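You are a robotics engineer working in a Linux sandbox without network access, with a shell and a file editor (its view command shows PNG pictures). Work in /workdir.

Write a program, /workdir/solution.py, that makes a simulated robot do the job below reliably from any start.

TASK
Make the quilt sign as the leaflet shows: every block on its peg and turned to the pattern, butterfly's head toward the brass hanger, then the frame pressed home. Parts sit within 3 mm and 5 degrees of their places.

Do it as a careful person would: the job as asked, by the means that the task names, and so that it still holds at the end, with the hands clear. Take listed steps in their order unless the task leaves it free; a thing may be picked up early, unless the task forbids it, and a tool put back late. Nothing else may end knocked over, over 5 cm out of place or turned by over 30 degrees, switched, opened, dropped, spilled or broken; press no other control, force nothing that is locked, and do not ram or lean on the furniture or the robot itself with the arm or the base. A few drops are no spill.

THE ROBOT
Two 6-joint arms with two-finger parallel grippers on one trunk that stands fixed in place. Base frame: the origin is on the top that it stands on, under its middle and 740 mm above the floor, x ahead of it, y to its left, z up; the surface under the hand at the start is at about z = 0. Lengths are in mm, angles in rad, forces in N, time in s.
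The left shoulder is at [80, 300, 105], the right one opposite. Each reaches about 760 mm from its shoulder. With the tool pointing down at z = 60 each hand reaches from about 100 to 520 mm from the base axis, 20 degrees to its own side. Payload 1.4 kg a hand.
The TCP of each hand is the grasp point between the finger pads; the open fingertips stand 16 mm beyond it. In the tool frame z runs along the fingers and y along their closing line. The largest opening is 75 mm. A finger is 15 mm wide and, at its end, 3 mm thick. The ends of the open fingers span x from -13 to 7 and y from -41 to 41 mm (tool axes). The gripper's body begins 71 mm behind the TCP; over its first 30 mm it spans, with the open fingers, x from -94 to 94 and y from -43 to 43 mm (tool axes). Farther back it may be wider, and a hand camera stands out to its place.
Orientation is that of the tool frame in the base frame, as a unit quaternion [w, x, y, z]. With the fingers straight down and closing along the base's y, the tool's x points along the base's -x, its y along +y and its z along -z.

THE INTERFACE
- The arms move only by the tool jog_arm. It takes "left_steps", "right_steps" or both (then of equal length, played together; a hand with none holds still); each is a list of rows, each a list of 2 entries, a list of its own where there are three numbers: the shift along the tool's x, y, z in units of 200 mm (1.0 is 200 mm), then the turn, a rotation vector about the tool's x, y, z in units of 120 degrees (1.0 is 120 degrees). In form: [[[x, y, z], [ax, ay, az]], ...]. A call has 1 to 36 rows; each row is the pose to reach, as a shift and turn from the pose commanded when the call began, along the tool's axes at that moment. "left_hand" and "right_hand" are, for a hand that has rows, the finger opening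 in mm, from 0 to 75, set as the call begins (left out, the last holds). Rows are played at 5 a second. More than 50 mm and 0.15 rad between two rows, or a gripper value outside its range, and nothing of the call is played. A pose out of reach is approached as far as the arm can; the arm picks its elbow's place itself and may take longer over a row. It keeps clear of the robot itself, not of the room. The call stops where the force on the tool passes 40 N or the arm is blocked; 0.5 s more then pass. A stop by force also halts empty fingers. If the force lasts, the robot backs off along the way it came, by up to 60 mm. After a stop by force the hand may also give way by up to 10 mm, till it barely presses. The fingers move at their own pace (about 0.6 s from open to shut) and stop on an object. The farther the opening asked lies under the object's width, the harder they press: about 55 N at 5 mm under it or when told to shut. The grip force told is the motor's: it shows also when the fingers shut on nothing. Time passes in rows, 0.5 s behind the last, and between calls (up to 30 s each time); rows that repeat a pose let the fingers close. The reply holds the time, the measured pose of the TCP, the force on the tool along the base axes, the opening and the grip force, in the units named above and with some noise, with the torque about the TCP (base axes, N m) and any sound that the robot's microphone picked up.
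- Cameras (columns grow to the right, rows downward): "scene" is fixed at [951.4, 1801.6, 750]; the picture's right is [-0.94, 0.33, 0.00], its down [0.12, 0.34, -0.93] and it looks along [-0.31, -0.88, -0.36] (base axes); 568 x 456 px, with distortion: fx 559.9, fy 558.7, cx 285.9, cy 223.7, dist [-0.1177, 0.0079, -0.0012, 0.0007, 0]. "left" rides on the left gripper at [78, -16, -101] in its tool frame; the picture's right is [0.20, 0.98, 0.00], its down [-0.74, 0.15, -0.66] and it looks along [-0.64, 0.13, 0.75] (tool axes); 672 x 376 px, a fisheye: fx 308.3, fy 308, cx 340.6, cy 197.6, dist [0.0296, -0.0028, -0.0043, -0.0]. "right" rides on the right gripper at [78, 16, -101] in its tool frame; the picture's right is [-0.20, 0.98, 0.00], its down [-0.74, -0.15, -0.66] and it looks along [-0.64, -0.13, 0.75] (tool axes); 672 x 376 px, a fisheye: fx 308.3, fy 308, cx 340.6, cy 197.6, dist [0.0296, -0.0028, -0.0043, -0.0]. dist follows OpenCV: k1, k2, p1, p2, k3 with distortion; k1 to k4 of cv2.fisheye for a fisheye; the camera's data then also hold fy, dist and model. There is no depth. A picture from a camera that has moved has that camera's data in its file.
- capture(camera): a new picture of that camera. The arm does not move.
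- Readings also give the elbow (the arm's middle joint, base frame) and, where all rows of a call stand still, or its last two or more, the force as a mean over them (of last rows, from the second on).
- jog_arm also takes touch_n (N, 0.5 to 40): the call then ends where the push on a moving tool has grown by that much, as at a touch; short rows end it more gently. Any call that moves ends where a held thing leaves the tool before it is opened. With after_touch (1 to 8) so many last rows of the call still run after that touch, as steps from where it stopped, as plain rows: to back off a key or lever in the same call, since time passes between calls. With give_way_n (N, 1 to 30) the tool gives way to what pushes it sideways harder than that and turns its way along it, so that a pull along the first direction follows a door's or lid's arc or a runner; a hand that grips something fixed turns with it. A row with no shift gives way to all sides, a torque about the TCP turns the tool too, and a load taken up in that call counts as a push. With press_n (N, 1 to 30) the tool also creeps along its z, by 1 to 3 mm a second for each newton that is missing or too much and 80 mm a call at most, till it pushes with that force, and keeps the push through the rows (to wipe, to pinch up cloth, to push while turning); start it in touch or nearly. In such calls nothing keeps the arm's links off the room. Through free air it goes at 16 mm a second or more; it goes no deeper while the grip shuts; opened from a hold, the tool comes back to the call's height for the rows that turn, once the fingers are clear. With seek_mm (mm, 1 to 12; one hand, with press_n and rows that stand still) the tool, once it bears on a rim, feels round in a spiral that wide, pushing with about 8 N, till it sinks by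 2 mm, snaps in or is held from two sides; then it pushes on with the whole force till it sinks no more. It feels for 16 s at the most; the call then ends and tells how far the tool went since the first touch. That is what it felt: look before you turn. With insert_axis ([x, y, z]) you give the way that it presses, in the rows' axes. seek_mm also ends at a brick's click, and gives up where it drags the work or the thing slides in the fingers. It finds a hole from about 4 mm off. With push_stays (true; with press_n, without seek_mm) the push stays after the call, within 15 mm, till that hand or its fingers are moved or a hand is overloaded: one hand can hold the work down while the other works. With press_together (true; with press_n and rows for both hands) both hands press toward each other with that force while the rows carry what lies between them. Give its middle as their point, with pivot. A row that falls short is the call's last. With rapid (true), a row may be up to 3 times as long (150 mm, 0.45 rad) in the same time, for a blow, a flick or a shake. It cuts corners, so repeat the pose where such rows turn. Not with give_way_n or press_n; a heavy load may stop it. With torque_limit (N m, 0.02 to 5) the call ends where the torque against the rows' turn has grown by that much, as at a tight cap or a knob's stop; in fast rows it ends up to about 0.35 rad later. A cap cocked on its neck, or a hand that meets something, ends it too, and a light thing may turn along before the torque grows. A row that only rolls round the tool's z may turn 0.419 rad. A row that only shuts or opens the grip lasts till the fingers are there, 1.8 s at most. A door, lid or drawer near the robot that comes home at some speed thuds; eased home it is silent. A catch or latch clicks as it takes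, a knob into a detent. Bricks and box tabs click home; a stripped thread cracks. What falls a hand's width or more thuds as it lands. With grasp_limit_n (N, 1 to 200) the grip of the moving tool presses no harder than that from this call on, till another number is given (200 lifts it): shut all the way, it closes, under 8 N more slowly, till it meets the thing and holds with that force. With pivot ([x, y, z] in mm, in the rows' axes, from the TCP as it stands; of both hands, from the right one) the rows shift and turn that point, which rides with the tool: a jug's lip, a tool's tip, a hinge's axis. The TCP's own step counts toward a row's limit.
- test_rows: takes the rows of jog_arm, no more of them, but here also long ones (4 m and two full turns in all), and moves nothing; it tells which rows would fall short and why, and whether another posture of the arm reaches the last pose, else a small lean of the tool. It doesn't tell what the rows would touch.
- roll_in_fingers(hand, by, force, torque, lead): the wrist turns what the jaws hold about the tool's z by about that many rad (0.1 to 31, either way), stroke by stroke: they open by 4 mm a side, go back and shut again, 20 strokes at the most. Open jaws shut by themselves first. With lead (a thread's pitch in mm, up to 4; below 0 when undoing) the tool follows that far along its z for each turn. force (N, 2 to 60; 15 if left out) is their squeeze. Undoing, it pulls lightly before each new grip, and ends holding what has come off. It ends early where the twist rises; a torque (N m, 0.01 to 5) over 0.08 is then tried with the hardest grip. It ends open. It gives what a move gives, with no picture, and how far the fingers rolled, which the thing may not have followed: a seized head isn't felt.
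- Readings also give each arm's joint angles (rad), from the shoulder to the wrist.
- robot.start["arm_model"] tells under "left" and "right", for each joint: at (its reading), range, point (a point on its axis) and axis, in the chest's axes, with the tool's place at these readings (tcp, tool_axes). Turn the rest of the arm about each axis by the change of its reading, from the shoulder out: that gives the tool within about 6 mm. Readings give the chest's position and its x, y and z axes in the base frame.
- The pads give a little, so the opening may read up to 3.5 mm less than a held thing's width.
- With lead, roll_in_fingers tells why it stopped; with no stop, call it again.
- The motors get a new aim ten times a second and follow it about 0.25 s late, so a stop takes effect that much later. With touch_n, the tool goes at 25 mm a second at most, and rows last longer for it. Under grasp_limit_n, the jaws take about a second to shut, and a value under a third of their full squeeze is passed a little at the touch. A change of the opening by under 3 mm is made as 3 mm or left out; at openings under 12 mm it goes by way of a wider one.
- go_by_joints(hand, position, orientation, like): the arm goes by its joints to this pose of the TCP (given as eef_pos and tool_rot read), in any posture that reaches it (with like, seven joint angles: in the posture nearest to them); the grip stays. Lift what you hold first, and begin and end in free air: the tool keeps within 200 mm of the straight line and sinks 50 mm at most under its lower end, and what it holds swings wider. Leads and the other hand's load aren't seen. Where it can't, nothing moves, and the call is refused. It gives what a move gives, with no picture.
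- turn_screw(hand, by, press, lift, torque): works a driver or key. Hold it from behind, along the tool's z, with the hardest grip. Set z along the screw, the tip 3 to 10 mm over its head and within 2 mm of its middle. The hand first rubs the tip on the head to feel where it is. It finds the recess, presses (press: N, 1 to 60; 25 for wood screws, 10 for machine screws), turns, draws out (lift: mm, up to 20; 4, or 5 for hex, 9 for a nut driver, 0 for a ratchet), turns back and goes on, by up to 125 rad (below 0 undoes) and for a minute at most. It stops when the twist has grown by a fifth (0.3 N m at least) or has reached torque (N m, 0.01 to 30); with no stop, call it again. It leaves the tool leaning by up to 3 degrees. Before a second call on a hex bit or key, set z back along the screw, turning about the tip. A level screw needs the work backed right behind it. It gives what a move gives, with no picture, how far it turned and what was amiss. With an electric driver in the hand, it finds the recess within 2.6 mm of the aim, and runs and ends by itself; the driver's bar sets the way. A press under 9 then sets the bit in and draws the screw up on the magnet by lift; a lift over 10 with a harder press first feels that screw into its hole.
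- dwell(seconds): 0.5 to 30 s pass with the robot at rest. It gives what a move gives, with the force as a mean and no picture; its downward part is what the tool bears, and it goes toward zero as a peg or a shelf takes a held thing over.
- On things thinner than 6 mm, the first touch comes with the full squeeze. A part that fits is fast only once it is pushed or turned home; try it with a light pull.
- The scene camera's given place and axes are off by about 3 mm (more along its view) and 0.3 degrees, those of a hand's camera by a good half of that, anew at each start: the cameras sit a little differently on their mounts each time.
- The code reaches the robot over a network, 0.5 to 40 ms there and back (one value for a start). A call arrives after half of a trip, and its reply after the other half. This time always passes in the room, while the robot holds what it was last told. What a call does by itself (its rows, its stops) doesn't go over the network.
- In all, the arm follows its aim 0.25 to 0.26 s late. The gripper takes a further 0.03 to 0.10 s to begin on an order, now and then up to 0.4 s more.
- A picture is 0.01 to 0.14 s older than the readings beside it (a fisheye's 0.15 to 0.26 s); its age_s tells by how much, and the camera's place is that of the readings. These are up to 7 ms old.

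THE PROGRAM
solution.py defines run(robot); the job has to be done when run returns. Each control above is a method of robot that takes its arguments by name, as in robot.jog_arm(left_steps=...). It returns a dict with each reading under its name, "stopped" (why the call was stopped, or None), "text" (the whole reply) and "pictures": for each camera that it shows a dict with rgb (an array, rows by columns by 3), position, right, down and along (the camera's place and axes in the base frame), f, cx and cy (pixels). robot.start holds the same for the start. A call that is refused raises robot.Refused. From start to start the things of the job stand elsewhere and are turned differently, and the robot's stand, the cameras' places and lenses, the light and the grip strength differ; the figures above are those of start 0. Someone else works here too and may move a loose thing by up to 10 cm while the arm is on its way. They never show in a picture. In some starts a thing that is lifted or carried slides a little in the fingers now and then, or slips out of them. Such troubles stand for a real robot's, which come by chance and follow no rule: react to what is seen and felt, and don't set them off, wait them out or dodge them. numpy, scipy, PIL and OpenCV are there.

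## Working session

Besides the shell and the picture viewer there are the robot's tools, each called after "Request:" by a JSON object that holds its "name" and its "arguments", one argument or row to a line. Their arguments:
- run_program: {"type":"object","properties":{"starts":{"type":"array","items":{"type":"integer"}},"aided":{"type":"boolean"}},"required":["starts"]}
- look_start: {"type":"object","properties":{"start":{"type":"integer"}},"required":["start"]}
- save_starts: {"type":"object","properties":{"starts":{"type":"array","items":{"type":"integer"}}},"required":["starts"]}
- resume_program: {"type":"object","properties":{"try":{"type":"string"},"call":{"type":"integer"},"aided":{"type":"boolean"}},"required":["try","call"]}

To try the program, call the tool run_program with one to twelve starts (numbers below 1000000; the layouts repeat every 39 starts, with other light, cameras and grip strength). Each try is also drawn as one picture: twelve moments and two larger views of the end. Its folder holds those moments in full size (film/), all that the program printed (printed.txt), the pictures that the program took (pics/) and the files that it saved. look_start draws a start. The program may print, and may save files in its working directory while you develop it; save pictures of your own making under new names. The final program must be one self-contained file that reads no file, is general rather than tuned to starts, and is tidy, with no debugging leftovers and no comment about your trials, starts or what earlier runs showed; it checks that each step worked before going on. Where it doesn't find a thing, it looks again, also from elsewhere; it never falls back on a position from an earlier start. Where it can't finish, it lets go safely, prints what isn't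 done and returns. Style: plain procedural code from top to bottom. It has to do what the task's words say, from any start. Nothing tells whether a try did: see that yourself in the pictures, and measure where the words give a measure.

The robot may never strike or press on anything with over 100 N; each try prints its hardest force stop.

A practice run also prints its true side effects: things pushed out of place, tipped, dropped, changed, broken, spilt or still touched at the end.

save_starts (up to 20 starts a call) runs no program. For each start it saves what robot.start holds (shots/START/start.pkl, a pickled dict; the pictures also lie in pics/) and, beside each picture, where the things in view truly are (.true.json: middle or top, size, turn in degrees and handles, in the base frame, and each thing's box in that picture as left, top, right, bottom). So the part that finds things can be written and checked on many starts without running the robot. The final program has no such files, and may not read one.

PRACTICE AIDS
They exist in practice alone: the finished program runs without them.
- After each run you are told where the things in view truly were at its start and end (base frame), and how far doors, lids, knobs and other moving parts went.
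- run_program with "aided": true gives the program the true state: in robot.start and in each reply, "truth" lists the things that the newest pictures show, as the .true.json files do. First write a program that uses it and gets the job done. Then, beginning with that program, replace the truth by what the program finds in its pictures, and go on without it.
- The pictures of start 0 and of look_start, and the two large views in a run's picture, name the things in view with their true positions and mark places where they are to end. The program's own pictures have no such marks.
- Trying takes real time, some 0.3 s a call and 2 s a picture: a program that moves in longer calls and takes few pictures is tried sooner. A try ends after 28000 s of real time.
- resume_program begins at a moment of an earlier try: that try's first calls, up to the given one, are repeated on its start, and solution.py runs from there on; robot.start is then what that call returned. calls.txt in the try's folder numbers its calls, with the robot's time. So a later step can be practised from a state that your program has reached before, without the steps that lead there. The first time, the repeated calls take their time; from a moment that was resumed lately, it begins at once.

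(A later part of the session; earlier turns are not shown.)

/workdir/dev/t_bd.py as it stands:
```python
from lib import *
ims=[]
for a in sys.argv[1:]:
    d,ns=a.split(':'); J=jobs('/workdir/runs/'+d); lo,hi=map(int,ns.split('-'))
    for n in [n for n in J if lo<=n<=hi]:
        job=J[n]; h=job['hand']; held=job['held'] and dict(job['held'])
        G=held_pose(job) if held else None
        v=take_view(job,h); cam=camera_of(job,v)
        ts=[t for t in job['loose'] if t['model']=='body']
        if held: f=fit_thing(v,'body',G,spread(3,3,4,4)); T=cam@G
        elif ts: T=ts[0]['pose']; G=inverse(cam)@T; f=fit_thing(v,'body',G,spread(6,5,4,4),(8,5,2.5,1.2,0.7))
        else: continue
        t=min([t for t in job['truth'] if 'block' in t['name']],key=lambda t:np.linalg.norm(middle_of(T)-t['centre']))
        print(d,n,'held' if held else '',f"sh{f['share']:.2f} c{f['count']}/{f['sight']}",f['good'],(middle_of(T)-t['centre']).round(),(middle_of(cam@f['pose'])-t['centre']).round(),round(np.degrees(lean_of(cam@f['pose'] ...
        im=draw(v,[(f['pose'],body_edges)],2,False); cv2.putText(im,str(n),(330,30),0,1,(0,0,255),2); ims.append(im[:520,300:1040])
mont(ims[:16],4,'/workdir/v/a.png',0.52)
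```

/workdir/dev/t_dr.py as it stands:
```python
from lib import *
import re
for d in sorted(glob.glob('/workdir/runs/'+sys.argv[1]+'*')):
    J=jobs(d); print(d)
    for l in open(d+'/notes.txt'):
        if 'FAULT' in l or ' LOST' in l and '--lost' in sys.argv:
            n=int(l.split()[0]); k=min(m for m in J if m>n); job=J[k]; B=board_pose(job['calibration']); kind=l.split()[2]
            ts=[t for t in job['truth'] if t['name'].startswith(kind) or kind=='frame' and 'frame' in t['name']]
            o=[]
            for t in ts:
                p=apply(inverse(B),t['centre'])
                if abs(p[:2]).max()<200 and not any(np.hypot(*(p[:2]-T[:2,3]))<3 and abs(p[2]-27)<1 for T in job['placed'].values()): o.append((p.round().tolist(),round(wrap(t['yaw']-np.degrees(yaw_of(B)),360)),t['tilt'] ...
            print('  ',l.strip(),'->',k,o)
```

Request:
{"name": "run_program", "arguments": {
  "starts": [74,65,44,49,54,70],
  "aided": true
}}

```text
start 74: the program ran to its end; ended at 1188 s after 523 calls; force stops 0; side effects: none; picture: runs/024_start74/film.png
truly, at the start (base frame, mm): blue quilt block middle [326.0, 352.0, 10.0], turned -163.0 degrees; red quilt block middle [228.0, 321.0, 10.0], turned 156.0 degrees; green quilt block middle [539.0, 394.0, 10.0], turned -163.0 degrees; red quilt block middle [202.0, -47.0, 10.0], turned 15.0 degrees; butterfly block middle [377.0, 438.0, 10.0], turned 93.0 degrees; red quilt block middle [250.0, -113.0, 10.0], turned -18.0 degrees; green quilt block middle [168.0, 39.0, 10.0], turned 106.0 degrees; red quilt block middle [568.0, 190.0, 10.0], turned 89.0 degrees; blue quilt block middle [428.0, 311.0, 10.0], turned -40.0 degrees; quilt sign frame middle [465.0, -89.0, 17.0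], turned -157.0 degrees; red enamel paint can middle [304.0, -346.0, 37.0], turned -136.0 degrees; quilt sign board middle [298.0, 127.0, 14.0], turned -135.0 degrees; blue enamel paint can middle [223.0, -400.0, 37.0], turned -148.0 degrees; green enamel paint can middle [173.0, -484.0, 37.0], turned -119.0 degrees; daisy spinner leaflet middle [743.0, -319.0, 133.0], turned 45.0 degrees; quilt sign leaflet middle [781.0, 143.0, 133.0], turned -140.0 degrees
truly, at the end (base frame, mm): blue quilt block middle [357.0, 138.0, 27.0], turned -46.0 degrees; red quilt block middle [321.0, 172.0, 27.0], turned 135.0 degrees; green quilt block middle [539.0, 394.0, 10.0], turned -163.0 degrees; red quilt block middle [322.0, 103.0, 27.0], turned 45.0 degrees; butterfly block middle [287.0, 138.0, 27.0], turned -135.0 degrees; red quilt block middle [250.0, -114.0, 10.0], turned -18.0 degrees; green quilt block middle [287.0, 68.0, 27.0], turned -134.0 degrees; red quilt block middle [568.0, 190.0, 10.0], turned 89.0 degrees; blue quilt block middle [503.0, 98.0, 10.0], turned -29.0 degrees; quilt sign frame middle [465.0, -89.0, 17.0], turned -157.0 degrees; blue enamel paint can middle [223.0, -400.0, 37.0], turned -148.0 degrees; red enamel paint can middle [304.0, -346.0, 37.0], turned -136.0 degrees; green enamel paint can middle [173.0, -484.0, 37.0], turned -119.0 degrees; clay pot middle [297.0, -693.0, 55.0], turned 45.0 degrees; quilt sign board middle [298.0, 127.0, 14.0], turned -135.0 degrees
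Not done: the butterfly block of row 2, column 2 and all steps after it.

start 65: the program ran to its end; ended at 823 s after 390 calls; force stops 0; side effects: none; picture: runs/024_start65/film.png
truly, at the start (base frame, mm): blue quilt block middle [129.0, 121.0, 10.0], turned 28.0 degrees; red quilt block middle [222.0, 120.0, 10.0], turned -138.0 degrees; green quilt block middle [350.0, 42.0, 10.0], turned -165.0 degrees; red quilt block middle [531.0, -296.0, 10.0], turned -98.0 degrees; butterfly block middle [434.0, 62.0, 10.0], turned -61.0 degrees; red quilt block middle [340.0, -254.0, 10.0], turned 55.0 degrees; green quilt block middle [335.0, -335.0, 10.0], turned -19.0 degrees; red quilt block middle [152.0, 15.0, 10.0], turned -126.0 degrees; blue quilt block middle [432.0, 154.0, 10.0], turned -76.0 degrees; quilt sign frame middle [575.0, -86.0, 17.0], turned -93.0 degrees; quilt sign leaflet middle [633.0, 267.0, 133.0], turned -90.0 degrees; quilt sign board middle [321.0, -100.0, 14.0], turned -90.0 degrees; red enamel paint can middle [660.0, -430.0, 37.0], turned -91.0 degrees; blue enamel paint can middle [640.0, -525.0, 37.0], turned -103.0 degrees; green enamel paint can middle [665.0, -620.0, 37.0], turned -74.0 degrees
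truly, at the end (base frame, mm): blue quilt block middle [354.0, -51.0, 27.0], turned 0.0 degrees; red quilt block middle [222.0, 120.0, 10.0], turned -138.0 degrees; green quilt block middle [350.0, 42.0, 10.0], turned -165.0 degrees; red quilt block middle [531.0, -296.0, 10.0], turned -98.0 degrees; butterfly block middle [434.0, 62.0, 10.0], turned -61.0 degrees; red quilt block middle [353.0, -100.0, 27.0], turned 90.0 degrees; green quilt block middle [425.0, -307.0, 24.0], turned 0.0 degrees; red quilt block middle [152.0, 15.0, 10.0], turned -126.0 degrees; blue quilt block middle [432.0, 154.0, 10.0], turned -76.0 degrees; quilt sign frame middle [594.0, -91.0, 17.0], turned -90.0 degrees; quilt sign board middle [320.0, -100.0, 14.0], turned -90.0 degrees
Not done: the green block of row 1, column 3 and all steps after it.

start 44: the program ran to its end; ended at 1836 s after 894 calls; force stops 0; side effects: none; picture: runs/024_start44/film.png
truly, at the start (base frame, mm): blue quilt block middle [250.0, 57.0, 10.0], turned -86.0 degrees; red quilt block middle [490.0, 133.0, 10.0], turned -25.0 degrees; green quilt block middle [393.0, 291.0, 10.0], turned -89.0 degrees; red quilt block middle [504.0, -385.0, 10.0], turned 133.0 degrees; butterfly block middle [261.0, 202.0, 10.0], turned -88.0 degrees; red quilt block middle [373.0, -239.0, 10.0], turned -166.0 degrees; green quilt block middle [296.0, -332.0, 10.0], turned -36.0 degrees; red quilt block middle [54.0, 105.0, 10.0], turned 74.0 degrees; blue quilt block middle [340.0, 72.0, 10.0], turned 77.0 degrees; quilt sign frame middle [593.0, -98.0, 17.0], turned -22.0 degrees; quilt sign board middle [321.0, -100.0, 14.0], turned -90.0 degrees; quilt sign leaflet middle [657.0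, 273.0, 133.0], turned -90.0 degrees; red enamel paint can middle [660.0, -430.0, 37.0], turned -91.0 degrees; blue enamel paint can middle [640.0, -525.0, 37.0], turned -103.0 degrees; green enamel paint can middle [665.0, -620.0, 37.0], turned -74.0 degrees
truly, at the end (base frame, mm): blue quilt block middle [256.0, -149.0, 27.0], turned 180.0 degrees; red quilt block middle [256.0, -100.0, 27.0], turned -90.0 degrees; green quilt block middle [256.0, -51.0, 27.0], turned 90.0 degrees; red quilt block middle [306.0, -51.0, 27.0], turned 180.0 degrees; butterfly block middle [305.0, -100.0, 27.0], turned -90.0 degrees; red quilt block middle [354.0, -100.0, 27.0], turned 90.0 degrees; green quilt block middle [354.0, -149.0, 27.0], turned -90.0 degrees; red quilt block middle [305.0, -149.0, 27.0], turned 0.0 degrees; blue quilt block middle [354.0, -52.0, 27.0], turned 0.0 degrees; quilt sign frame middle [305.0, -100.0, 30.0], turned 0.0 degrees; quilt sign board middle [321.0, -100.0, 14.0], turned -90.0 degrees
The quilt sign is made.

start 49: the program ran to its end; ended at 1096 s after 563 calls; force stops 0; side effects: none; picture: runs/024_start49/film.png
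truly, at the start (base frame, mm): blue quilt block middle [428.0, 539.0, 10.0], turned -97.0 degrees; green quilt block middle [241.0, 374.0, 10.0], turned 80.0 degrees; red quilt block middle [214.0, 35.0, 10.0], turned -133.0 degrees; butterfly block middle [254.0, 527.0, 10.0], turned 53.0 degrees; red quilt block middle [251.0, -110.0, 10.0], turned -180.0 degrees; green quilt block middle [439.0, -75.0, 10.0], turned -47.0 degrees; red quilt block middle [417.0, 347.0, 10.0], turned 33.0 degrees; blue quilt block middle [376.0, 469.0, 10.0], turned 9.0 degrees; quilt sign frame middle [574.0, 202.0, 17.0], turned 82.0 degrees; quilt sign board middle [321.0, 200.0, 14.0], turned -90.0 degrees; blue enamel paint can middle [640.0, -225.0, 37.0], turned -103.0 degrees; green enamel paint can middle [665.0, -320.0, 37.0], turned -74.0 degrees; red enamel paint can middle [660.0, -130.0, 37.0], turned -91.0 degrees; quilt sign leaflet middle [650.0, 578.0, 133.0], turned -92.0 degrees
truly, at the end (base frame, mm): blue quilt block middle [256.0, 152.0, 27.0], turned -180.0 degrees; red quilt block middle [255.0, 201.0, 27.0], turned -90.0 degrees; green quilt block middle [353.0, 152.0, 27.0], turned -90.0 degrees; red quilt block middle [305.0, 249.0, 27.0], turned 180.0 degrees; butterfly block middle [304.0, 200.0, 27.0], turned -90.0 degrees; red quilt block middle [305.0, 151.0, 27.0], turned 1.0 degrees; green quilt block middle [256.0, 249.0, 27.0], turned 90.0 degrees; red quilt block middle [353.0, 200.0, 27.0], turned 90.0 degrees; blue quilt block middle [353.0, 249.0, 27.0], turned 0.0 degrees; quilt sign frame middle [305.0, 200.0, 30.0], turned 0.0 degrees; quilt sign board middle [321.0, 200.0, 14.0], turned -90.0 degrees
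The quilt sign is made.

start 54: the program ran to its end; ended at 598 s after 289 calls; force stops 0; side effects: none; picture: runs/024_start54/film.png
truly, at the start (base frame, mm): blue quilt block middle [493.0, 32.0, 10.0], turned 53.0 degrees; red quilt block middle [258.0, 41.0, 10.0], turned 167.0 degrees; green quilt block middle [141.0, -9.0, 10.0], turned -7.0 degrees; red quilt block middle [369.0, -249.0, 10.0], turned 171.0 degrees; butterfly block middle [249.0, 132.0, 10.0], turned -105.0 degrees; red quilt block middle [537.0, -397.0, 10.0], turned -174.0 degrees; green quilt block middle [387.0, -363.0, 10.0], turned -87.0 degrees; red quilt block middle [34.0, 139.0, 10.0], turned -21.0 degrees; blue quilt block middle [390.0, 103.0, 10.0], turned 177.0 degrees; quilt sign frame middle [583.0, -181.0, 17.0], turned -96.0 degrees; quilt sign leaflet middle [627.0, 311.0, 133.0], turned -85.0 degrees; quilt sign board middle [321.0, -100.0, 14.0], turned -90.0 degrees; red enamel paint can middle [660.0, -430.0, 37.0], turned -91.0 degrees; blue enamel paint can middle [640.0, -525.0, 37.0], turned -103.0 degrees; green enamel paint can middle [665.0, -620.0, 37.0], turned -74.0 degrees
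truly, at the end (base frame, mm): blue quilt block middle [504.0, 25.0, 24.0], turned 60.0 degrees; red quilt block middle [258.0, 41.0, 10.0], turned 167.0 degrees; green quilt block middle [141.0, -9.0, 10.0], turned -7.0 degrees; red quilt block middle [369.0, -249.0, 10.0], turned 171.0 degrees; butterfly block middle [249.0, 132.0, 10.0], turned -105.0 degrees; red quilt block middle [537.0, -397.0, 10.0], turned -174.0 degrees; green quilt block middle [387.0, -363.0, 10.0], turned -87.0 degrees; red quilt block middle [34.0, 139.0, 10.0], turned -21.0 degrees; blue quilt block middle [389.0, 81.0, 10.0], turned -162.0 degrees; quilt sign frame middle [583.0, -181.0, 17.0], turned -96.0 degrees; quilt sign board middle [321.0, -100.0, 14.0], turned -90.0 degrees; quilt sign leaflet middle [627.0, 311.0, 133.0], turned -85.0 degrees
Not done: the blue block of row 1, column 1 and all steps after it.

start 70: the program ran to its end; ended at 1313 s after 644 calls; force stops 1, the hardest at 40 N; side effects: none; picture: runs/024_start70/film.png
truly, at the start (base frame, mm): blue quilt block middle [390.0, 265.0, 10.0], turned -86.0 degrees; red quilt block middle [119.0, 50.0, 10.0], turned 173.0 degrees; green quilt block middle [502.0, 311.0, 10.0], turned -53.0 degrees; red quilt block middle [359.0, -217.0, 10.0], turned 103.0 degrees; butterfly block middle [602.0, 207.0, 10.0], turned 65.0 degrees; red quilt block middle [244.0, -108.0, 10.0], turned -38.0 degrees; green quilt block middle [93.0, -136.0, 10.0], turned -15.0 degrees; red quilt block middle [250.0, 325.0, 10.0], turned 158.0 degrees; blue quilt block middle [460.0, 177.0, 10.0], turned 114.0 degrees; quilt sign frame middle [462.0, -61.0, 17.0], turned 42.0 degrees; red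 enamel paint can middle [304.0, -346.0, 37.0], turned -136.0 degrees; quilt sign board middle [298.0, 127.0, 14.0], turned -135.0 degrees; blue enamel paint can middle [223.0, -400.0, 37.0], turned -148.0 degrees; green enamel paint can middle [173.0, -484.0, 37.0], turned -119.0 degrees; daisy spinner leaflet middle [743.0, -319.0, 133.0], turned 45.0 degrees; quilt sign leaflet middle [796.0, 157.0, 133.0], turned -138.0 degrees
truly, at the end (base frame, mm): blue quilt block middle [356.0, 137.0, 27.0], turned -46.0 degrees; red quilt block middle [252.0, 172.0, 27.0], turned -135.0 degrees; green quilt block middle [286.0, 69.0, 27.0], turned -135.0 degrees; red quilt block middle [251.0, 103.0, 27.0], turned -45.0 degrees; butterfly block middle [287.0, 137.0, 27.0], turned -135.0 degrees; red quilt block middle [321.0, 102.0, 27.0], turned 45.0 degrees; green quilt block middle [287.0, 207.0, 27.0], turned 45.0 degrees; red quilt block middle [321.0, 172.0, 27.0], turned 135.0 degrees; blue quilt block middle [217.0, 137.0, 27.0], turned 135.0 degrees; quilt sign frame middle [286.0, 138.0, 30.0], turned 135.0 degrees; green enamel paint can middle [173.0, -484.0, 37.0], turned -119.0 degrees; blue enamel paint can middle [223.0, -400.0, 37.0], turned -148.0 degrees; red enamel paint can middle [304.0, -346.0, 37.0], turned -136.0 degrees; clay pot middle [297.0, -693.0, 55.0], turned 45.0 degrees; quilt sign board middle [298.0, 126.0, 14.0], turned -135.0 degrees
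The quilt sign is made.
```

```bash
cd /workdir/dev && python3 dig.py 024 | grep -v "p f47 aL. f57 k$" | cut -c1-1000; python3 dig.py 024 | grep "FAULT.*aL. f57 k$" | grep -E "GRIP|STOP|M[0-9]+-.*M[0-9]+-|  f72.*  f72.*  f72.*  f72" | cut -c1-800; python3 t_dr.py 024 | sed -E 's/\(\[[^]]*, 10.0\], -?[0-9]+, 0\),? ?//g' | cut -c1-150
```

```text
== 024_start44

810 allkkkkkkkkk
813 frame |813 fr r20 c4 594,-92: p f22  FAULT@826 LOST@827 f44  M831+ |831 fr r10~ c2 403,-95: p f22  FAULT@844 LOST@845 f44  M849+ |849 fr l10~ c1 367,-83: p f22 aaL10 f36  fr0.88 PRESS@875 snap@885 fr0.9
== 024_start49

501 allkkkkkkkkkk
507 frame |507 fr l0 c1 576,202: p f21  FAULT@520 LOST@521 f44  M525+ |525 fr l0~ c0 314,204: p f22  FAULT@538 LOST@539 f44  M543+ fr0.95 PRESS@544 snap@554 fr0.9
== 024_start54
 SWING@7
29 (-1,1) |29 bl l0> c8 389,95: p f47  f72  |50 bl l10 c4 352,175: p f47  FAULT@63 LOST@64 f72  M68- M71- |76 bl l20> c8 494,34: pp f47  f72  |99 bl r0 c1 151,99: p f47  FAULT@114 LOST@115 f72  M119+ |119 bl l70>~ c8 318,40: p f47  f72  |140 bl l10 c4 350,197: p f47  FAULT@153 LOST@154 f72  M158- M161- M166+ |166 bl l140>~ c30 319,58: p f47  f72  M187- M190+ |190 bl l70>~ c7 354,177: p f47  f72  |209 bl l10 c4 358,192: p f47  FAULT@222 LOST@223 f72  M227- M230- M235+ |235 bl l140>~ c34 326,32: p f56  LOST@244 f71  M248+ |248 bl l140>~ c36 324,31:  f71  |258 bl r140>~ c37 324,30: p f47  f72  M279- M282- M287+
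== 024_start65

73 (1,1) |73 gr r0 c1 336,-337: p f47  FAULT@86 LOST@87 f72  M91+ |91 gr r135>~ c29 412,-242: pppp f72  |115 gr r140>~ c30 411,-242:  M121+ |121 gr r145>~ c31 412,-242: p f47  f72  M140- M143- M146+ |146 gr r80>~ c6 395,-304: p f47  f72  |165 gr r0 c1 404,-298: p f47  FAULT@179 LOST@180 f72  M184+ |184 gr r10>~ c24 381,-165: pp f47  f72  |205 gr r0 c1 376,-299: p f47  FAULT@219 LOST@220 f72  M224- M227+ |227 gr r140>~ c42 455,-99:  f72  |238 gr r135>~ c43 458,-99: p f72  |255 gr r140>~ c43 453,-94:  f72  |265 gr r140>~ c46 455,-98:  f72  |275 gr r135>~ c46 455,-98: ppp f72  |299 gr l140>~ c45 454,-94:  f72  M313+ |313 gr r140>~ c49 457,-98:  f72  |325 gr r145>~ c48 457,-98:  f72  |334 gr l140>~ c48 455,-96:  f72  M348- M353+ |353 gr r135>~ c50 455,-96: p f47  f72  M373- M376- M379+ |379 gr r70>~ c6 426,-295:  M385+ |385 gr r60>~ c6 426,-296: 
== 024_start70

111 (1,1) |111 gr l0 c2 504,312: pp f47  FAULT@126 LOST@127 f72  M131+k
153 (0,0) |153 bu l30> c7 602,206: p f47  f72  |173 bu l0 c2 527,275: p f47  FAULT@187 LOST@188 f72  M192- M195+ |195 bu l10>~ c20 290,175: p f47  FAULT@209 LOST@210 f72  M214+ |214 bu l135>~ c29 220,282: pp STOP227 f72  |231 bu l145>~ c31 220,281: p f48  f72  M252+ |252 bu l65>~ c7 251,373: p f48  f72  |272 bu l0 c1 251,373: p f47  FAULT@285 LOST@286 f72  M290+ |290 bu l0~ c22 238,245: p f47 aL18aL18aL18aL19aL19 f72  |341 bu l0 c1 249,375: p f47  FAULT@355 LOST@356 f72  M360+ |360 bu l0~ c24 257,136: p f47 aL19aL19aL19aL19aL8 f57 k
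598 allkkkkkkkkkk
604 frame |604 fr l0 c1 468,-60: p f21  FAULT@618 LOST@619 f44  M623+ fr0.85 PRESS@624 snap@635 fr0.91
== 024_start74

91 (0,1) |91 re l0 c1 202,-49: p f47  FAULT@105 LOST@106 f72  M110+ |110 re l0>~ c6 263,-60: p f47  FAULT@123 LOST@124 f72  M128+ |128 re l10>~ c14 415,88: p f47  f72  |147 re l0 c1 451,249: p f47  FAULT@160 LOST@161 f72  M165+k
208 (0,0) |208 bu l0 c2 377,440: p f47  FAULT@223 LOST@224 f72  M228+ |228 bu l0>~ c6 290,140: pppp f72  |251 bu l0>~ c8 289,139: pppp f72  |275 bu l10>~ c10 286,139: pppp f72  |299 bu l20>~ c11 284,140: pppp f72  |323 bu l0>~ c9 287,138: pppp f72  |347 bu l0>~ c9 286,135: pppp f72  |371 bu r20>~ c12 289,139: pppp f72  |397 bu l10>~ c16 287,138: pppp f72  |423 bu l10>~ c15 285,136: pppp f71  |447 bu l10>~ c13 286,134: pppp f71  |471 bu l20>~ c11 291,140: pppp f72  |495 bu r20>~ c14 287,139: pppp f72 
49 (0,1) |49 re r0 c1 368,-239: pp f47  FAULT@64 LOST@65 f72  |69 re r0 c1 366,-243: pp f47  FAULT@85 LOST@86 f72  M90+ |90 re r135>~ c28 390,-300: pppp f71  |114 re r145>~ c28 390,-299: p f47  f72  M133- M136- M139- M142+ |142 re r80>~ c7 402,-296: p f47  f72  |161 re r0 c1 428,-296: p f47 aL3 f57 k
182 (1,1) |182 gr r0 c1 296,-331:  SWING@184p f47  FAULT@196 LOST@197 f72  |201 gr r0 c3 351,-234: pp f47  FAULT@216 LOST@217 f72  M221+ |221 gr r0>~ c5 363,-191: p f47  f72  |240 gr r0 c1 349,-300: pp f47  FAULT@255 LOST@256 f72  M260+ |260 gr r0>~ c13 338,-221: p f47  f72  |279 gr r0 c1 350,-299: p f47  FAULT@292 LOST@293 f72  M297- M300- M303+ |303 gr r135>~ c28 359,-248: pppp f72  |327 gr r140>~ c30 359,-247:  M333+ |333 gr r145>~ c29 358,-247: p f48  f72  M352- M355- M358- M361+ |361 gr r75>~ c6 370,-298: p f47  f72  |380 gr r0 c1 382,-300: p f47 aL8 f57 k
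425 (0,0) |425 bu l10 c5 261,199: p f47  FAULT@440 LOST@441 f72  M445- M448- M451+ |451 bu l130>~ c24 266,20: p f47  f72  M470- M473+ |473 bu l70>~ c6 351,99: p f47  f72  |492 bu l10 c4 355,97: pp f47  FAULT@507 LOST@508 f72  M512+ |512 bu r140>~ c29 388,34:  f72  |524 bu r140>~ c31 387,35:  f72  |534 bu l145>~ c32 386,35: pppp f72  |560 bu r130>~ c33 382,34:  f72  |572 bu r140>~ c34 381,37:  f72  |582 bu l145>~ c34 381,36: pppp f72  |608 bu l140>~ c34 375,35: p f47  f72  M627- M630- M633+ |633 bu l70>~ c6 378,105: p f47  f72  |652 bu l10 c4 379,97: p f47  FAULT@666 LOST@667 f72  M671+ |671 bu r0~ c20 355,-66: p f47 aL7 f57 k
162 (0,0) |162 bu l0 c1 252,528: p f47  FAULT@175 LOST@176 f72  M180+ |180 bu l0>~ c6 324,247: p f47  FAULT@193 LOST@194 f72  M198- M201+ |201 bu l0>~ c13 268,308: p f47  f72  |220 bu l0 c1 350,400: p f47  FAULT@233 LOST@234 f72  M238+ |238 bu l140>~ c29 331,386: p f47  f72  M257- M260+ |260 bu l70>~ c6 327,403: p f47  f72  |279 bu l0 c1 332,399: pp f47  FAULT@295 LOST@296 f72  M300+ |300 bu l0~ c23 285,213: p f47 aL7 f57 k
321 (1,0) |321 re l0 c1 252,-110: p f47  FAULT@336 LOST@337 f72  M341- M344- M347+ |347 re l90>~ c8 393,47: p f47  f72  |366 re l0 c1 349,0: p f47 aL8 f57 k
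153 (0,0) |153 bu l30> c7 602,206: p f47  f72  |173 bu l0 c2 527,275: p f47  FAULT@187 LOST@188 f72  M192- M195+ |195 bu l10>~ c20 290,175: p f47  FAULT@209 LOST@210 f72  M214+ |214 bu l135>~ c29 220,282: pp STOP227 f72  |231 bu l145>~ c31 220,281: p f48  f72  M252+ |252 bu l65>~ c7 251,373: p f48  f72  |272 bu l0 c1 251,373: p f47  FAULT@285 LOST@286 f72  M290+ |290 bu l0~ c22 238,245: p f47 aL18aL18aL18aL19aL19 f72  |341 bu l0 c1 249,375: p f47  FAULT@355 LOST@356 f72  M360+ |360 bu l0~ c24 257,136: p f47 aL19aL19aL19aL19aL8 f57 k
/workdir/runs/024_start44
   64 FAULT red [104.7 58.3 50.4] -> 69 []
   85 FAULT red [82.1 66.6 46.7] -> 90 []
   196 FAULT green [71.2 46.2 58. ] -> 201 [([135.0, 44.0, 14.0], 39, 11)]
   216 FAULT green [51.5 49. 59. ] -> 221 [([93.0, 58.0, 23.0], 5, 13)]
   255 FAULT green [83.2 52.8 57.2] -> 260 [([123.0, 29.0, 14.0], -3, 11)]
   292 FAULT green [51.5 49. 59. ] -> 297 [([148.0, 53.0, 10.0], 170, 180)]
   440 FAULT butterfly [-95. 22.8 55.8] -> 445 [([-127.0, -39.0, 25.0], -87, 136)]
   507 FAULT butterfly [-99.8 21.7 67.1] -> 512 [([-131.0, 80.0, 15.0], -5, 169)]
   666 FAULT butterfly [-63.7 21.8 68.6] -> 671 [([-34.0, 48.0, 47.0], 71, 0)]
   826 FAULT frame [-17.4 104.3 85.1] -> 831 [([-6.0, 101.0, 44.0], 81, 13)]
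   844 FAULT frame [-14.7 55.5 82.8] -> 849 [([-17.0, 64.0, 46.0], 97, 12)]
/workdir/runs/024_start49
   43 FAULT blue [-68.8 57.7 57.9] -> 48 [([-93.0, 65.0, 23.0], 80, 12)]
   175 FAULT butterfly [-48.2 16. 57.6] -> 180 [([-48.0, 19.0, 47.0], 24, 0)]
   193 FAULT butterfly [-98.2 33.6 64.4] -> 198 [([-113.0, -37.0, 18.0], 0, 18)]
   233 FAULT butterfly [-86.4 39.9 65.8] -> 238 []
   295 FAULT butterfly [2.5 -2.5 59. ] -> 300 [([-9.0, -21.0, 42.0], 38, 32)]
   336 FAULT red [64.6 -1.6 58. ] -> 341 [([160.0, 92.0, 24.0], -50, 90)]
   520 FAULT frame [3.1 11.4 82. ] -> 525 [([-5.0, 13.0, 53.0], 93, 11)]
   538 FAULT frame [-0. -0. 73.7] -> 543 [([-0.0, 0.0, 31.0], 90, 0)]
/workdir/runs/024_start54
   63 FAULT blue [-49. 49. 59.] -> 68 []
   114 FAULT blue [-77. 18.8 57.2] -> 119 [([-150.0, 17.0, 24.0], 64, 90), ]
   153 FAULT blue [-94. 56.6 58.6] -> 158 []
   222 FAULT blue [-49. 49. 59.] -> 227 [([-131.0, 19.0, 10.0], 129, 180), ]
/workdir/runs/024_start65
   86 FAULT green [51.5 49. 59. ] -> 91 [([143.0, 106.0, 10.0], -121, 180)]
   179 FAULT green [51.5 49. 59. ] -> 184 [([67.0, 80.0, 29.0], 20, 19)]
   219 FAULT green [51.5 49. 59. ] -> 224 [([-2.0, 152.0, 10.0], 88, 180)]
/workdir/runs/024_start70
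   66 FAULT red [-21.7 30.5 58.1] -> 71 [([-20.0, 30.0, 46.0], -169, 61)]
   126 FAULT green [51.5 49. 59. ] -> 131 [([49.0, 49.0, 27.0], -1, 0)]
   187 FAULT butterfly [-12. 3.8 58.5] -> 192 [([-23.0, -29.0, 40.0], 39, 38)]
   209 FAULT butterfly [-40.9 -20.7 71. ] -> 214 []
   285 FAULT butterfly [-48.9 -67. 54.4] -> 290 [([-40.0, -110.0, 18.0], -16, 16)]
   355 FAULT butterfly [2.5 -2.5 59. ] -> 360 [([22.0, -19.0, 35.0], -38, 14)]
   618 FAULT frame [-0. -0. 73.7] -> 623 [([1.0, 1.0, 31.0], -90, 0)]
/workdir/runs/024_start74
   46 FAULT blue [-49. 49. 59.] -> 51 [([-44.0, 125.0, 24.0], 21, 90)]
   105 FAULT red [81.1 72.4 53.9] -> 110 [([155.0, 128.0, 20.0], 63, 19)]
   123 FAULT red [-92.1 99.8 70.4] -> 128 [([-56.0, 126.0, 16.0], 60, 15)]
   160 FAULT red [2.5 49. 59. ] -> 165 [([-1.0, 48.0, 27.0], -180, 0)]
   223 FAULT butterfly [2.5 -2.5 59. ] -> 228 [([-1.0, -0.0, 27.0], 0, 0)]
```

```bash
cd /workdir/runs && sed -n '/^224 /,/^240 /p' 024_start74/notes.txt | grep -E "MISSING|PLAN|pregrasp" | cut -c1-260; echo; awk '$1>=290 && $1<=330' 024_start70/notes.txt | grep -vE "way cost|travel|rise" | cut -c1-170 | head -32; echo;  awk '$1>=214 && $1<=231' 024_start70/notes.txt | grep -vE "way cost" | cut -c1-200
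```

```text
228  MISSING butterfly [('butterfly', (0.9), np.int64(66), ([290.4, 139.8, 26. , 18.3, 1.3, -134.5])), ('butterfly', (0.9), np.int64(66), ([290.5, 139.9, 26.2, 18.5, 1.3, -134.5]))]
228 PLAN butterfly left False 5.9 [290.4 139.7] [425. 275.] 0.0 True
235  pregrasp [4.3 8.4] [286.4 137.2 16.1]
239  pregrasp [4.9 9.6] [285.9 136.7 15.1]

290  board left True ((0.79), np.int64(196), ([0.6, 0.2, -0.4, 0.3, 0.2, 0.1]))
290  MISSING butterfly [('butterfly', (1.0), np.int64(87), ([237.7, 244.8, 8.2, 12.7, -16.7, -150.4])), ('butterfly', (1.0), np.int64(87), ([237.6, 244.7, 8.2, 12.6, -16.
290 PLAN butterfly left True 22.2 [237.7 244.8] [286.1 138.8] 0.0 True
293  board left True ((0.79), np.int64(199), ([-1.8, 1.7, -0.1, 0.5, 0.4, 0.3]))
294 move l t 549.3 tip [236.1 248.1 41.5] err [-0.2 1.3 -8.7] 1.6 F [-0.6, -0.6, 0.1] gap 72.2 ['stops so far: 1, the hardest at 40 N']
295 move l t 552.8 tip [236.3 246.5 48.6] err [-0. -0.4 -1.6] 0.5 F [0.0, 0.4, -0.3] gap 72.2 ['stops so far: 1, the hardest at 40 N']
296 move l t 556.8 tip [235.5 247.9 19.4] err [-0.8 1. -2. ] 0.5 F [0.3, 0.2, 0.6] gap 72.2 ['stops so far: 1, the hardest at 40 N']
297  board left True ((0.76), np.int64(166), ([-0.5, 1.2, 0.3, 0.3, 0.1, -0. ]))
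297  pregrasp [2. 1.2] [239.8 244.6 8. ]
298 fingers l t 558.9 tip [235.4 248.3 19.2] err [0. 0. 0.] 0.0 F [1.7, -1.0, 1.3] gap 47.1 ['stops so far: 1, the hardest at 40 N']
301  grip 0.99 71 1.0526315789473686 True [-1.1 -0.3 0.6 -0.9 -0.2 0.4]
301  board left True ((0.84), np.int64(203), ([-0.9, 1.2, -0.3, 0.3, 0.3, -0.1]))
304 move l t 568.7 tip [278.9 138.6 44.1] err [-3. 0.6 -13.3] 1.8 F [1.3, -0.4, 0.0] gap 47.1 ['stops so far: 1, the hardest at 40 N']
305 move l t 572.2 tip [283.6 138.4 56.1] err [1.7 0.4 -1.2] 0.5 F [0.2, 0.0, -0.1] gap 47.1 ['stops so far: 1, the hardest at 40 N']
306  grip 0.93 67 0.9941520467836259 True [0. -0. 0.1 -0. 0.1 -0. ]
306  board left True ((0.92), np.int64(157), ([-0.1, -0.7, -0.2, -0.2, -0.4, -0.1]))
306  above (0, 0) [-1.2 1.5 27. ] [0.2 1. 0.2]
307 move l t 577.1 tip [284.6 136. 47.7] err [0.8 -2.3 3.5] 0.7 F [0.9, -0.1, 2.4] gap 47.1 ['stops so far: 1, the hardest at 40 N']
308 move l t 581.0 tip [285.5 136.1 46.5] err [0.6 -2.2 12.3] 1.4 F [-0.5, 0.0, 8.5] gap 46.9 ['stops so far: 1, the hardest at 40 N']
309  grip 0.97 71 1.0087719298245614 True [0.1 -0. 0.1 0.1 0. 0.1]
309  board left True ((0.92), np.int64(163), ([-0.6, -0.4, -1.2, -0.3, -0.2, -0. ]))
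309  lowered (0, 0) 5.0 [2.2 1.9 18.4] [1.6 -0.3 -0.3]
310 move l t 585.4 tip [280.9 139.1 55.3] err [-1.3 0.7 -1.8] 0.4 F [-0.2, -0.2, 0.1] gap 46.9 ['stops so far: 1, the hardest at 40 N']
311  grip 0.94 70 0.9941520467836259 True [0. 0. -0. 0.1 0.2 0. ]
311  board left True ((0.91), np.int64(166), ([0.6, 0.3, 0.2, 0. , -0.2, -0.2]))
311  above (0, 0) [-0.3 -1.8 25.8] [-0.4 0.1 0.2]
312 move l t 590.3 tip [287.3 135.3 47.9] err [3.4 -2.5 3.5] 1.1 F [0.1, -1.1, 2.1] gap 46.9 ['stops so far: 1, the hardest at 40 N']
313 move l t 594.2 tip [287. 135. 46.7] err [2.1 -2.8 12.3] 1.7 F [-2.5, 2.2, 7.5] gap 46.9 ['stops so far: 1, the hardest at 40 N']
314  grip 0.99 72 1.0087719298245614 True [0. -0. 0. 0. 0.1 -0. ]
314  board left True ((0.91), np.int64(162), ([0.1, -0.4, -1. , -0.3, -0. , -0.1]))
314  lowered (0, 0) 5.0 [1.3 3.9 18.4] [1.9 -0.4 -0.2]
315 move l t 598.6 tip [281.5 137.7 56.9] err [-0.6 -0.1 -0.5] 0.2 F [0.5, -1.2, -0.3] gap 46.9 ['stops so far: 1, the hardest at 40 N']

214  board left True ((0.84), np.int64(215), ([2.3, -1.8, 0.1, -0.2, -0.4, -0.1]))
214  MISSING butterfly [('body', (0.9), np.int64(34), ([219. , 280.2, 24.1, 179.3, 5.3, -1.2])), ('body', (0.97), np.int64(36), ([219.6, 282.2, 19.4, -179. , -5.6, 1.1]))]
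214 PLAN butterfly left False 29.4 [219.6 282.2] [250. 365.] 135.0 True
216 travel l t 396.1 tip [217.7 282.1 68. ] err [-1.7 -0.3 0.5] 1.0 F [1.4, 2.6, -0.6] gap 72.2 
217  board left True ((0.95), np.int64(70), ([1.7, 0.7, 2.5, 0.1, -0.6, 0.2]))
218 move l t 400.3 tip [220.2 281.4 34.3] err [0.1 0.3 0.1] 0.3 F [0.3, -0.3, -1.1] gap 72.2 
219 move l t 404.2 tip [220.8 280.7 18.9] err [0.7 -0.5 9.1] 1.1 F [-3.0, 0.3, 6.4] gap 72.0 
220 move l t 407.7 tip [221.8 280.4 17.9] err [1.6 -0.8 8.1] 1.2 F [-2.8, 3.9, 12.5] gap 71.9 
221 move l t 411.2 tip [222.2 281.3 17.7] err [2.1 0.1 7.8] 1.1 F [-5.2, 3.9, 19.0] gap 71.8 
222  board left False None
222  pregrasp [2.8 10.1] [219.8 280.5 17.6]
223 move l t 415.0 tip [221. 280.5 18.8] err [1.4 0.3 11.2] 1.2 F [-8.2, 6.2, 23.8] gap 71.4 
224 move l t 418.5 tip [220.6 279.9 19. ] err [1.1 -0.4 11.4] 1.2 F [-7.9, 10.7, 25.8] gap 71.4 
225 move l t 422.1 tip [220.3 279. 17.3] err [0.7 -1.2 9.7] 1.0 F [-8.8, 9.2, 25.2] gap 71.4 
226  board left False None
226  pregrasp [4.2 11.7] [216.9 278.1 15.5]
227 move l t 423.2 tip [221. 277. 25.6] err [4.6 -0.6 20. ] 2.4 F [0.8, -0.1, 4.3] gap 72.2 STOP stopped in row 3 (left hand): the force on the tool passed its limit at 40 N (the readings are from aft
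228 fingers l t 424.5 tip [221.2 277.2 25.3] err [0. 0. 0.] 0.0 F [0.2, 2.5, 5.9] gap 72.2 ['stops so far: 1, the hardest at 40 N']
230 rise l t 427.5 tip [210.7 269.6 63.6] err [-10.5 -7.5 -26.7] 4.8 F [-0.6, 0.3, -1.7] gap 72.2 ['stops so far: 1, the hardest at 40 N']
231  board left True ((0.94), np.int64(92), ([2.3, -0.1, 0.7, -0. , -0.2, -0.1]))
231 PLAN butterfly left False 30.6 [220.5 281.2] [250. 365.2] 145.0 True
```

```bash
cd /workdir/runs && awk '$1>=91 && $1<=122' 024_start65/notes.txt | grep -vE "way cost|board" | cut -c1-220; echo;  awk '$1>=227 && $1<=256' 024_start65/notes.txt | grep -vE "way cost|board" | cut -c1-200; cd ../dev; python3 t_bd.py 024_start65:93-120 024_start65:229-262 024_start44:514-530
```

```text
91  MISSING green [('body', (0.95), np.int64(47), ([411.5, -242.1, 20.2, -156.3, -89.1, -0.5])), ('body', (0.95), np.int64(47), ([410.1, -241.1, 23. , -155.5, -88.9, -2.2]))]
91 PLAN green right False 29.2 [411.5 -242.1] [391.3 -305. ] 135.0 True
93 travel r t 167.2 tip [411.9 -242.4 65. ] err [0.4 -0.4 -3.2] 1.0 F [2.6, -1.0, 0.5] gap 72.0 
95 move r t 171.9 tip [411.5 -242.9 34.8] err [0.4 -0.3 0.8] 0.2 F [-0.3, -0.5, -0.4] gap 72.0 
96 move r t 175.8 tip [415.2 -244.2 17.6] err [4.2 -1.6 7.9] 1.3 F [-2.0, 0.2, 4.1] gap 72.0 
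97 move r t 179.3 tip [416. -244.5 18.1] err [4.9 -1.9 8.4] 1.5 F [0.1, -2.5, 8.0] gap 72.0 
98 move r t 182.9 tip [416.1 -244.9 16.7] err [5.1 -2.3 6.9] 1.1 F [-3.0, -1.4, 10.5] gap 72.0 
99  pregrasp [8.3 9.9] [410.5 -241. 17.1]
100 move r t 187.0 tip [416.1 -245.1 19.8] err [5.9 -4.6 12.8] 2.7 F [-7.8, -3.5, 19.3] gap 72.0 
101 move r t 190.5 tip [418. -246.5 20.2] err [7.8 -5.9 13.1] 2.9 F [-5.0, -5.8, 21.2] gap 71.6 
102 move r t 194.1 tip [417.4 -246.2 19.6] err [7.2 -5.7 12.5] 2.7 F [-3.7, -8.7, 22.2] gap 71.6 
103  pregrasp [10.6 13.7] [410.4 -240.5 16.2]
104 move r t 198.3 tip [417.8 -246.8 20.5] err [7.7 -7.3 14.3] 3.7 F [-7.3, -8.5, 26.9] gap 71.6 
105 move r t 201.8 tip [418.6 -246.1 22.6] err [8.4 -6.6 16.4] 3.8 F [-8.1, -11.0, 25.8] gap 71.6 
106 move r t 205.3 tip [419.3 -244.7 24.7] err [9.1 -5.3 18.4] 4.1 F [-8.0, -11.5, 25.9] gap 71.6 
107  pregrasp [11. 19.3] [410.8 -240.1 15.5]
108 move r t 209.6 tip [418.4 -244. 25.9] err [7.9 -5.3 20.3] 5.0 F [-11.4, -8.6, 27.4] gap 71.6 
109 move r t 213.1 tip [419.3 -243.9 27.4] err [8.8 -5.2 21.8] 5.1 F [-12.7, -7.1, 27.7] gap 71.6 
110 move r t 216.7 tip [420.3 -244.4 26.1] err [9.8 -5.7 20.5] 5.1 F [-10.9, -8.1, 27.2] gap 71.6 
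111  pregrasp [12.5 23.5] [410. -240.5 13.6]
112 fingers r t 218.7 tip [420.3 -245.1 27.2] err [0. 0. 0.] 0.0 F [-9.4, -9.6, 26.8] gap 71.6 
114 rise r t 222.3 tip [398.9 -228.4 57.8] err [-21.4 16.7 -34.4] 8.9 F [0.1, 0.6, -1.2] gap 72.0 
115 PLAN green right False 29.8 [411.2 -242.3] [400. -290.2] 140.0 True
117 travel r t 230.5 tip [408.4 -242.2 61.6] err [-2.8 -0.2 -5.8] 1.5 F [0.6, -0.8, -1.6] gap 72.0 
120 travel r t 234.9 tip [411.3 -243.1 106. ] err [0.1 -0.8 1. ] 1.0 F [-2.5, -0.8, -1.0] gap 74.9 
121  MISSING green [('body', (0.75), np.int64(58), ([411.6, -242.5, 19.5, 156.1, 89. , -0.1])), ('body', (0.75), np.int64(58), ([411.6, -242.5, 19.6, 156.1, 89. , -0.1]))]
121 PLAN green right False 30.6 [411.6 -242.5] [391.5 -304.9] 145.0 True

227  MISSING green [('body', (0.79), np.int64(54), ([455.9, -97.7, 18.7, 129.7, 123.9, 1.8])), ('body', (0.8), np.int64(57), ([455.4, -98.9, 21. , 179.2, -5.1, 2.9]))]
227 PLAN green right False 41.8 [455.4 -98.9] [425. -290.2] 140.0 True
229 travel r t 459.5 tip [457.5 -98.9 74.9] err [1.8 0.2 5.8] 0.6 F [-0.2, -0.7, 1.4] gap 72.0 
231 move r t 463.9 tip [456.4 -97.6 30.7] err [-1.2 -1.1 -4. ] 0.7 F [1.6, 1.1, -0.7] gap 72.0 
232 move r t 467.6 tip [460.1 -94.4 14. ] err [2.5 2. 3.7] 0.8 F [0.7, 0.1, 0.2] gap 72.0 
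233 move r t 471.2 tip [456.8 -96.7 11.1] err [-0.8 -0.3 0.7] 0.2 F [-0.4, 0.3, -0.9] gap 72.0 
235 fingers r t 473.0 tip [456.7 -96.7 11. ] err [0. 0. 0.] 0.0 F [0.6, 0.2, 0.4] gap 72.0 
237 rise r t 476.2 tip [457.8 -97. 66.9] err [1.1 -0.2 -9.2] 0.7 F [1.3, 0.0, -1.3] gap 72.0 
238 PLAN green right False 42.6 [457.8 -98.6] [425. -290.] 135.0 True
240 travel r t 482.0 tip [457.8 -98.9 71. ] err [-0. -0.3 2.1] 0.9 F [-3.4, 0.1, -1.0] gap 72.0 
242 move r t 486.5 tip [462.2 -94.5 39.6] err [5.6 2.7 6. ] 2.1 F [1.2, -0.2, 1.0] gap 72.0 
243 move r t 490.1 tip [458.6 -95.9 39.7] err [2. 1.2 6.1] 0.7 F [0.6, -0.5, 3.4] gap 72.0 
244 move r t 494.0 tip [463.7 -96.5 12. ] err [7.2 0.7 2.6] 1.5 F [4.2, 0.6, 2.9] gap 72.4 
245 move r t 497.5 tip [462.5 -96.5 11.2] err [5.9 0.7 1.9] 1.3 F [2.4, 0.1, 1.0] gap 72.4 
246 move r t 501.1 tip [462. -97.5 10.7] err [5.4 -0.3 1.3] 1.4 F [3.9, 1.2, 1.9] gap 72.4 
247  pregrasp [10.4 2. ] [452. -94.8 18.7]
248 move r t 505.2 tip [461. -96.7 11.2] err [9.1 -1.9 2.5] 2.5 F [2.3, -0.4, 1.6] gap 72.4 
249 move r t 508.8 tip [461.1 -96.2 10.7] err [9.2 -1.4 2. ] 2.0 F [3.3, -1.5, 3.8] gap 72.4 
250 move r t 512.3 tip [460.7 -94.1 10.7] err [8.7 0.6 2. ] 2.2 F [2.1, -2.1, 2.9] gap 72.4 
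252 fingers r t 514.6 tip [461.6 -93.9 10.7] err [0. 0. 0.] 0.0 F [1.0, -2.0, 2.2] gap 72.4 
254 rise r t 517.7 tip [445.9 -94.3 51.9] err [-15.6 -0.4 -23.7] 4.9 F [-0.4, -0.1, -0.8] gap 72.0 
255 PLAN green right False 42.9 [453.4 -94.5] [425. -309.8] 140.0 True
024_start65 94  sh1.00 c53/53 True [1. 1. 0.] [ 0.  0. -0.] 179 180
024_start65 99  sh1.00 c53/53 True [ 0.  0. -0.] [-1.  2. -3.] 177 180
024_start65 103  sh0.91 c49/53 True [-1.  2. -3.] [-1.  4. -4.] 174 180
024_start65 107  sh0.91 c49/53 True [-1.  4. -4.] [-1.  4. -4.] 172 180
024_start65 111  sh0.83 c45/53 True [-1.  4. -4.] [-2.  4. -6.] 170 180
024_start65 115  sh1.00 c37/37 True [-2.  4. -6.] [ 0.  1. -1.] 178 180
024_start65 118  sh0.72 c40/53 False [ 0.  1. -1.] [2. 2. 1.] 179 180
024_start65 230  sh0.88 c43/48 True [-0. -1.  1.] [2. 2. 0.] 179 180
024_start65 234  sh0.38 c20/63 False [2. 2. 0.] [ 8. -4. -1.] 179 180
024_start65 238  sh0.74 c41/53 True [2. 2. 0.] [ 2. -1.  1.] 180 180
024_start65 241  sh0.80 c43/52 True [ 2. -1.  1.] [ 1.  1. -1.] 180 180
024_start65 247  sh0.78 c39/48 True [ 3.  1. -1.] [-2.  3. -1.] 179 180
024_start65 251  sh0.68 c34/47 False [-2.  2. -1.] [-3.  3. -1.] 179 180
024_start65 255  sh0.76 c42/53 True [-2.  3. -1.] [-1.  4. -0.] 180 180
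024_start65 258  sh0.83 c45/53 True [-1.  4. -0.] [1. 0. 0.] 179 180
024_start65 261  sh0.50 c24/53 False [1. 0. 0.] [ 4. -0.  0.] 178 180
024_start44 517  sh1.00 c53/53 True [ 2.  1. -3.] [ 1.  4. -0.] 169 169
024_start44 520  sh0.51 c25/50 False [ 1.  4. -0.] [3. 2. 1.] 160 169
024_start44 524  sh1.00 c53/53 True [ 1.  4. -0.] [ 1.  2. -1.] 169 169
024_start44 527  sh1.00 c53/53 True [ 1.  2. -1.] [ 1.  2. -1.] 169 169
024_start44 530  sh0.56 c29/53 False [ 1.  2. -1.] [3. 3. 0.] 160 169
```

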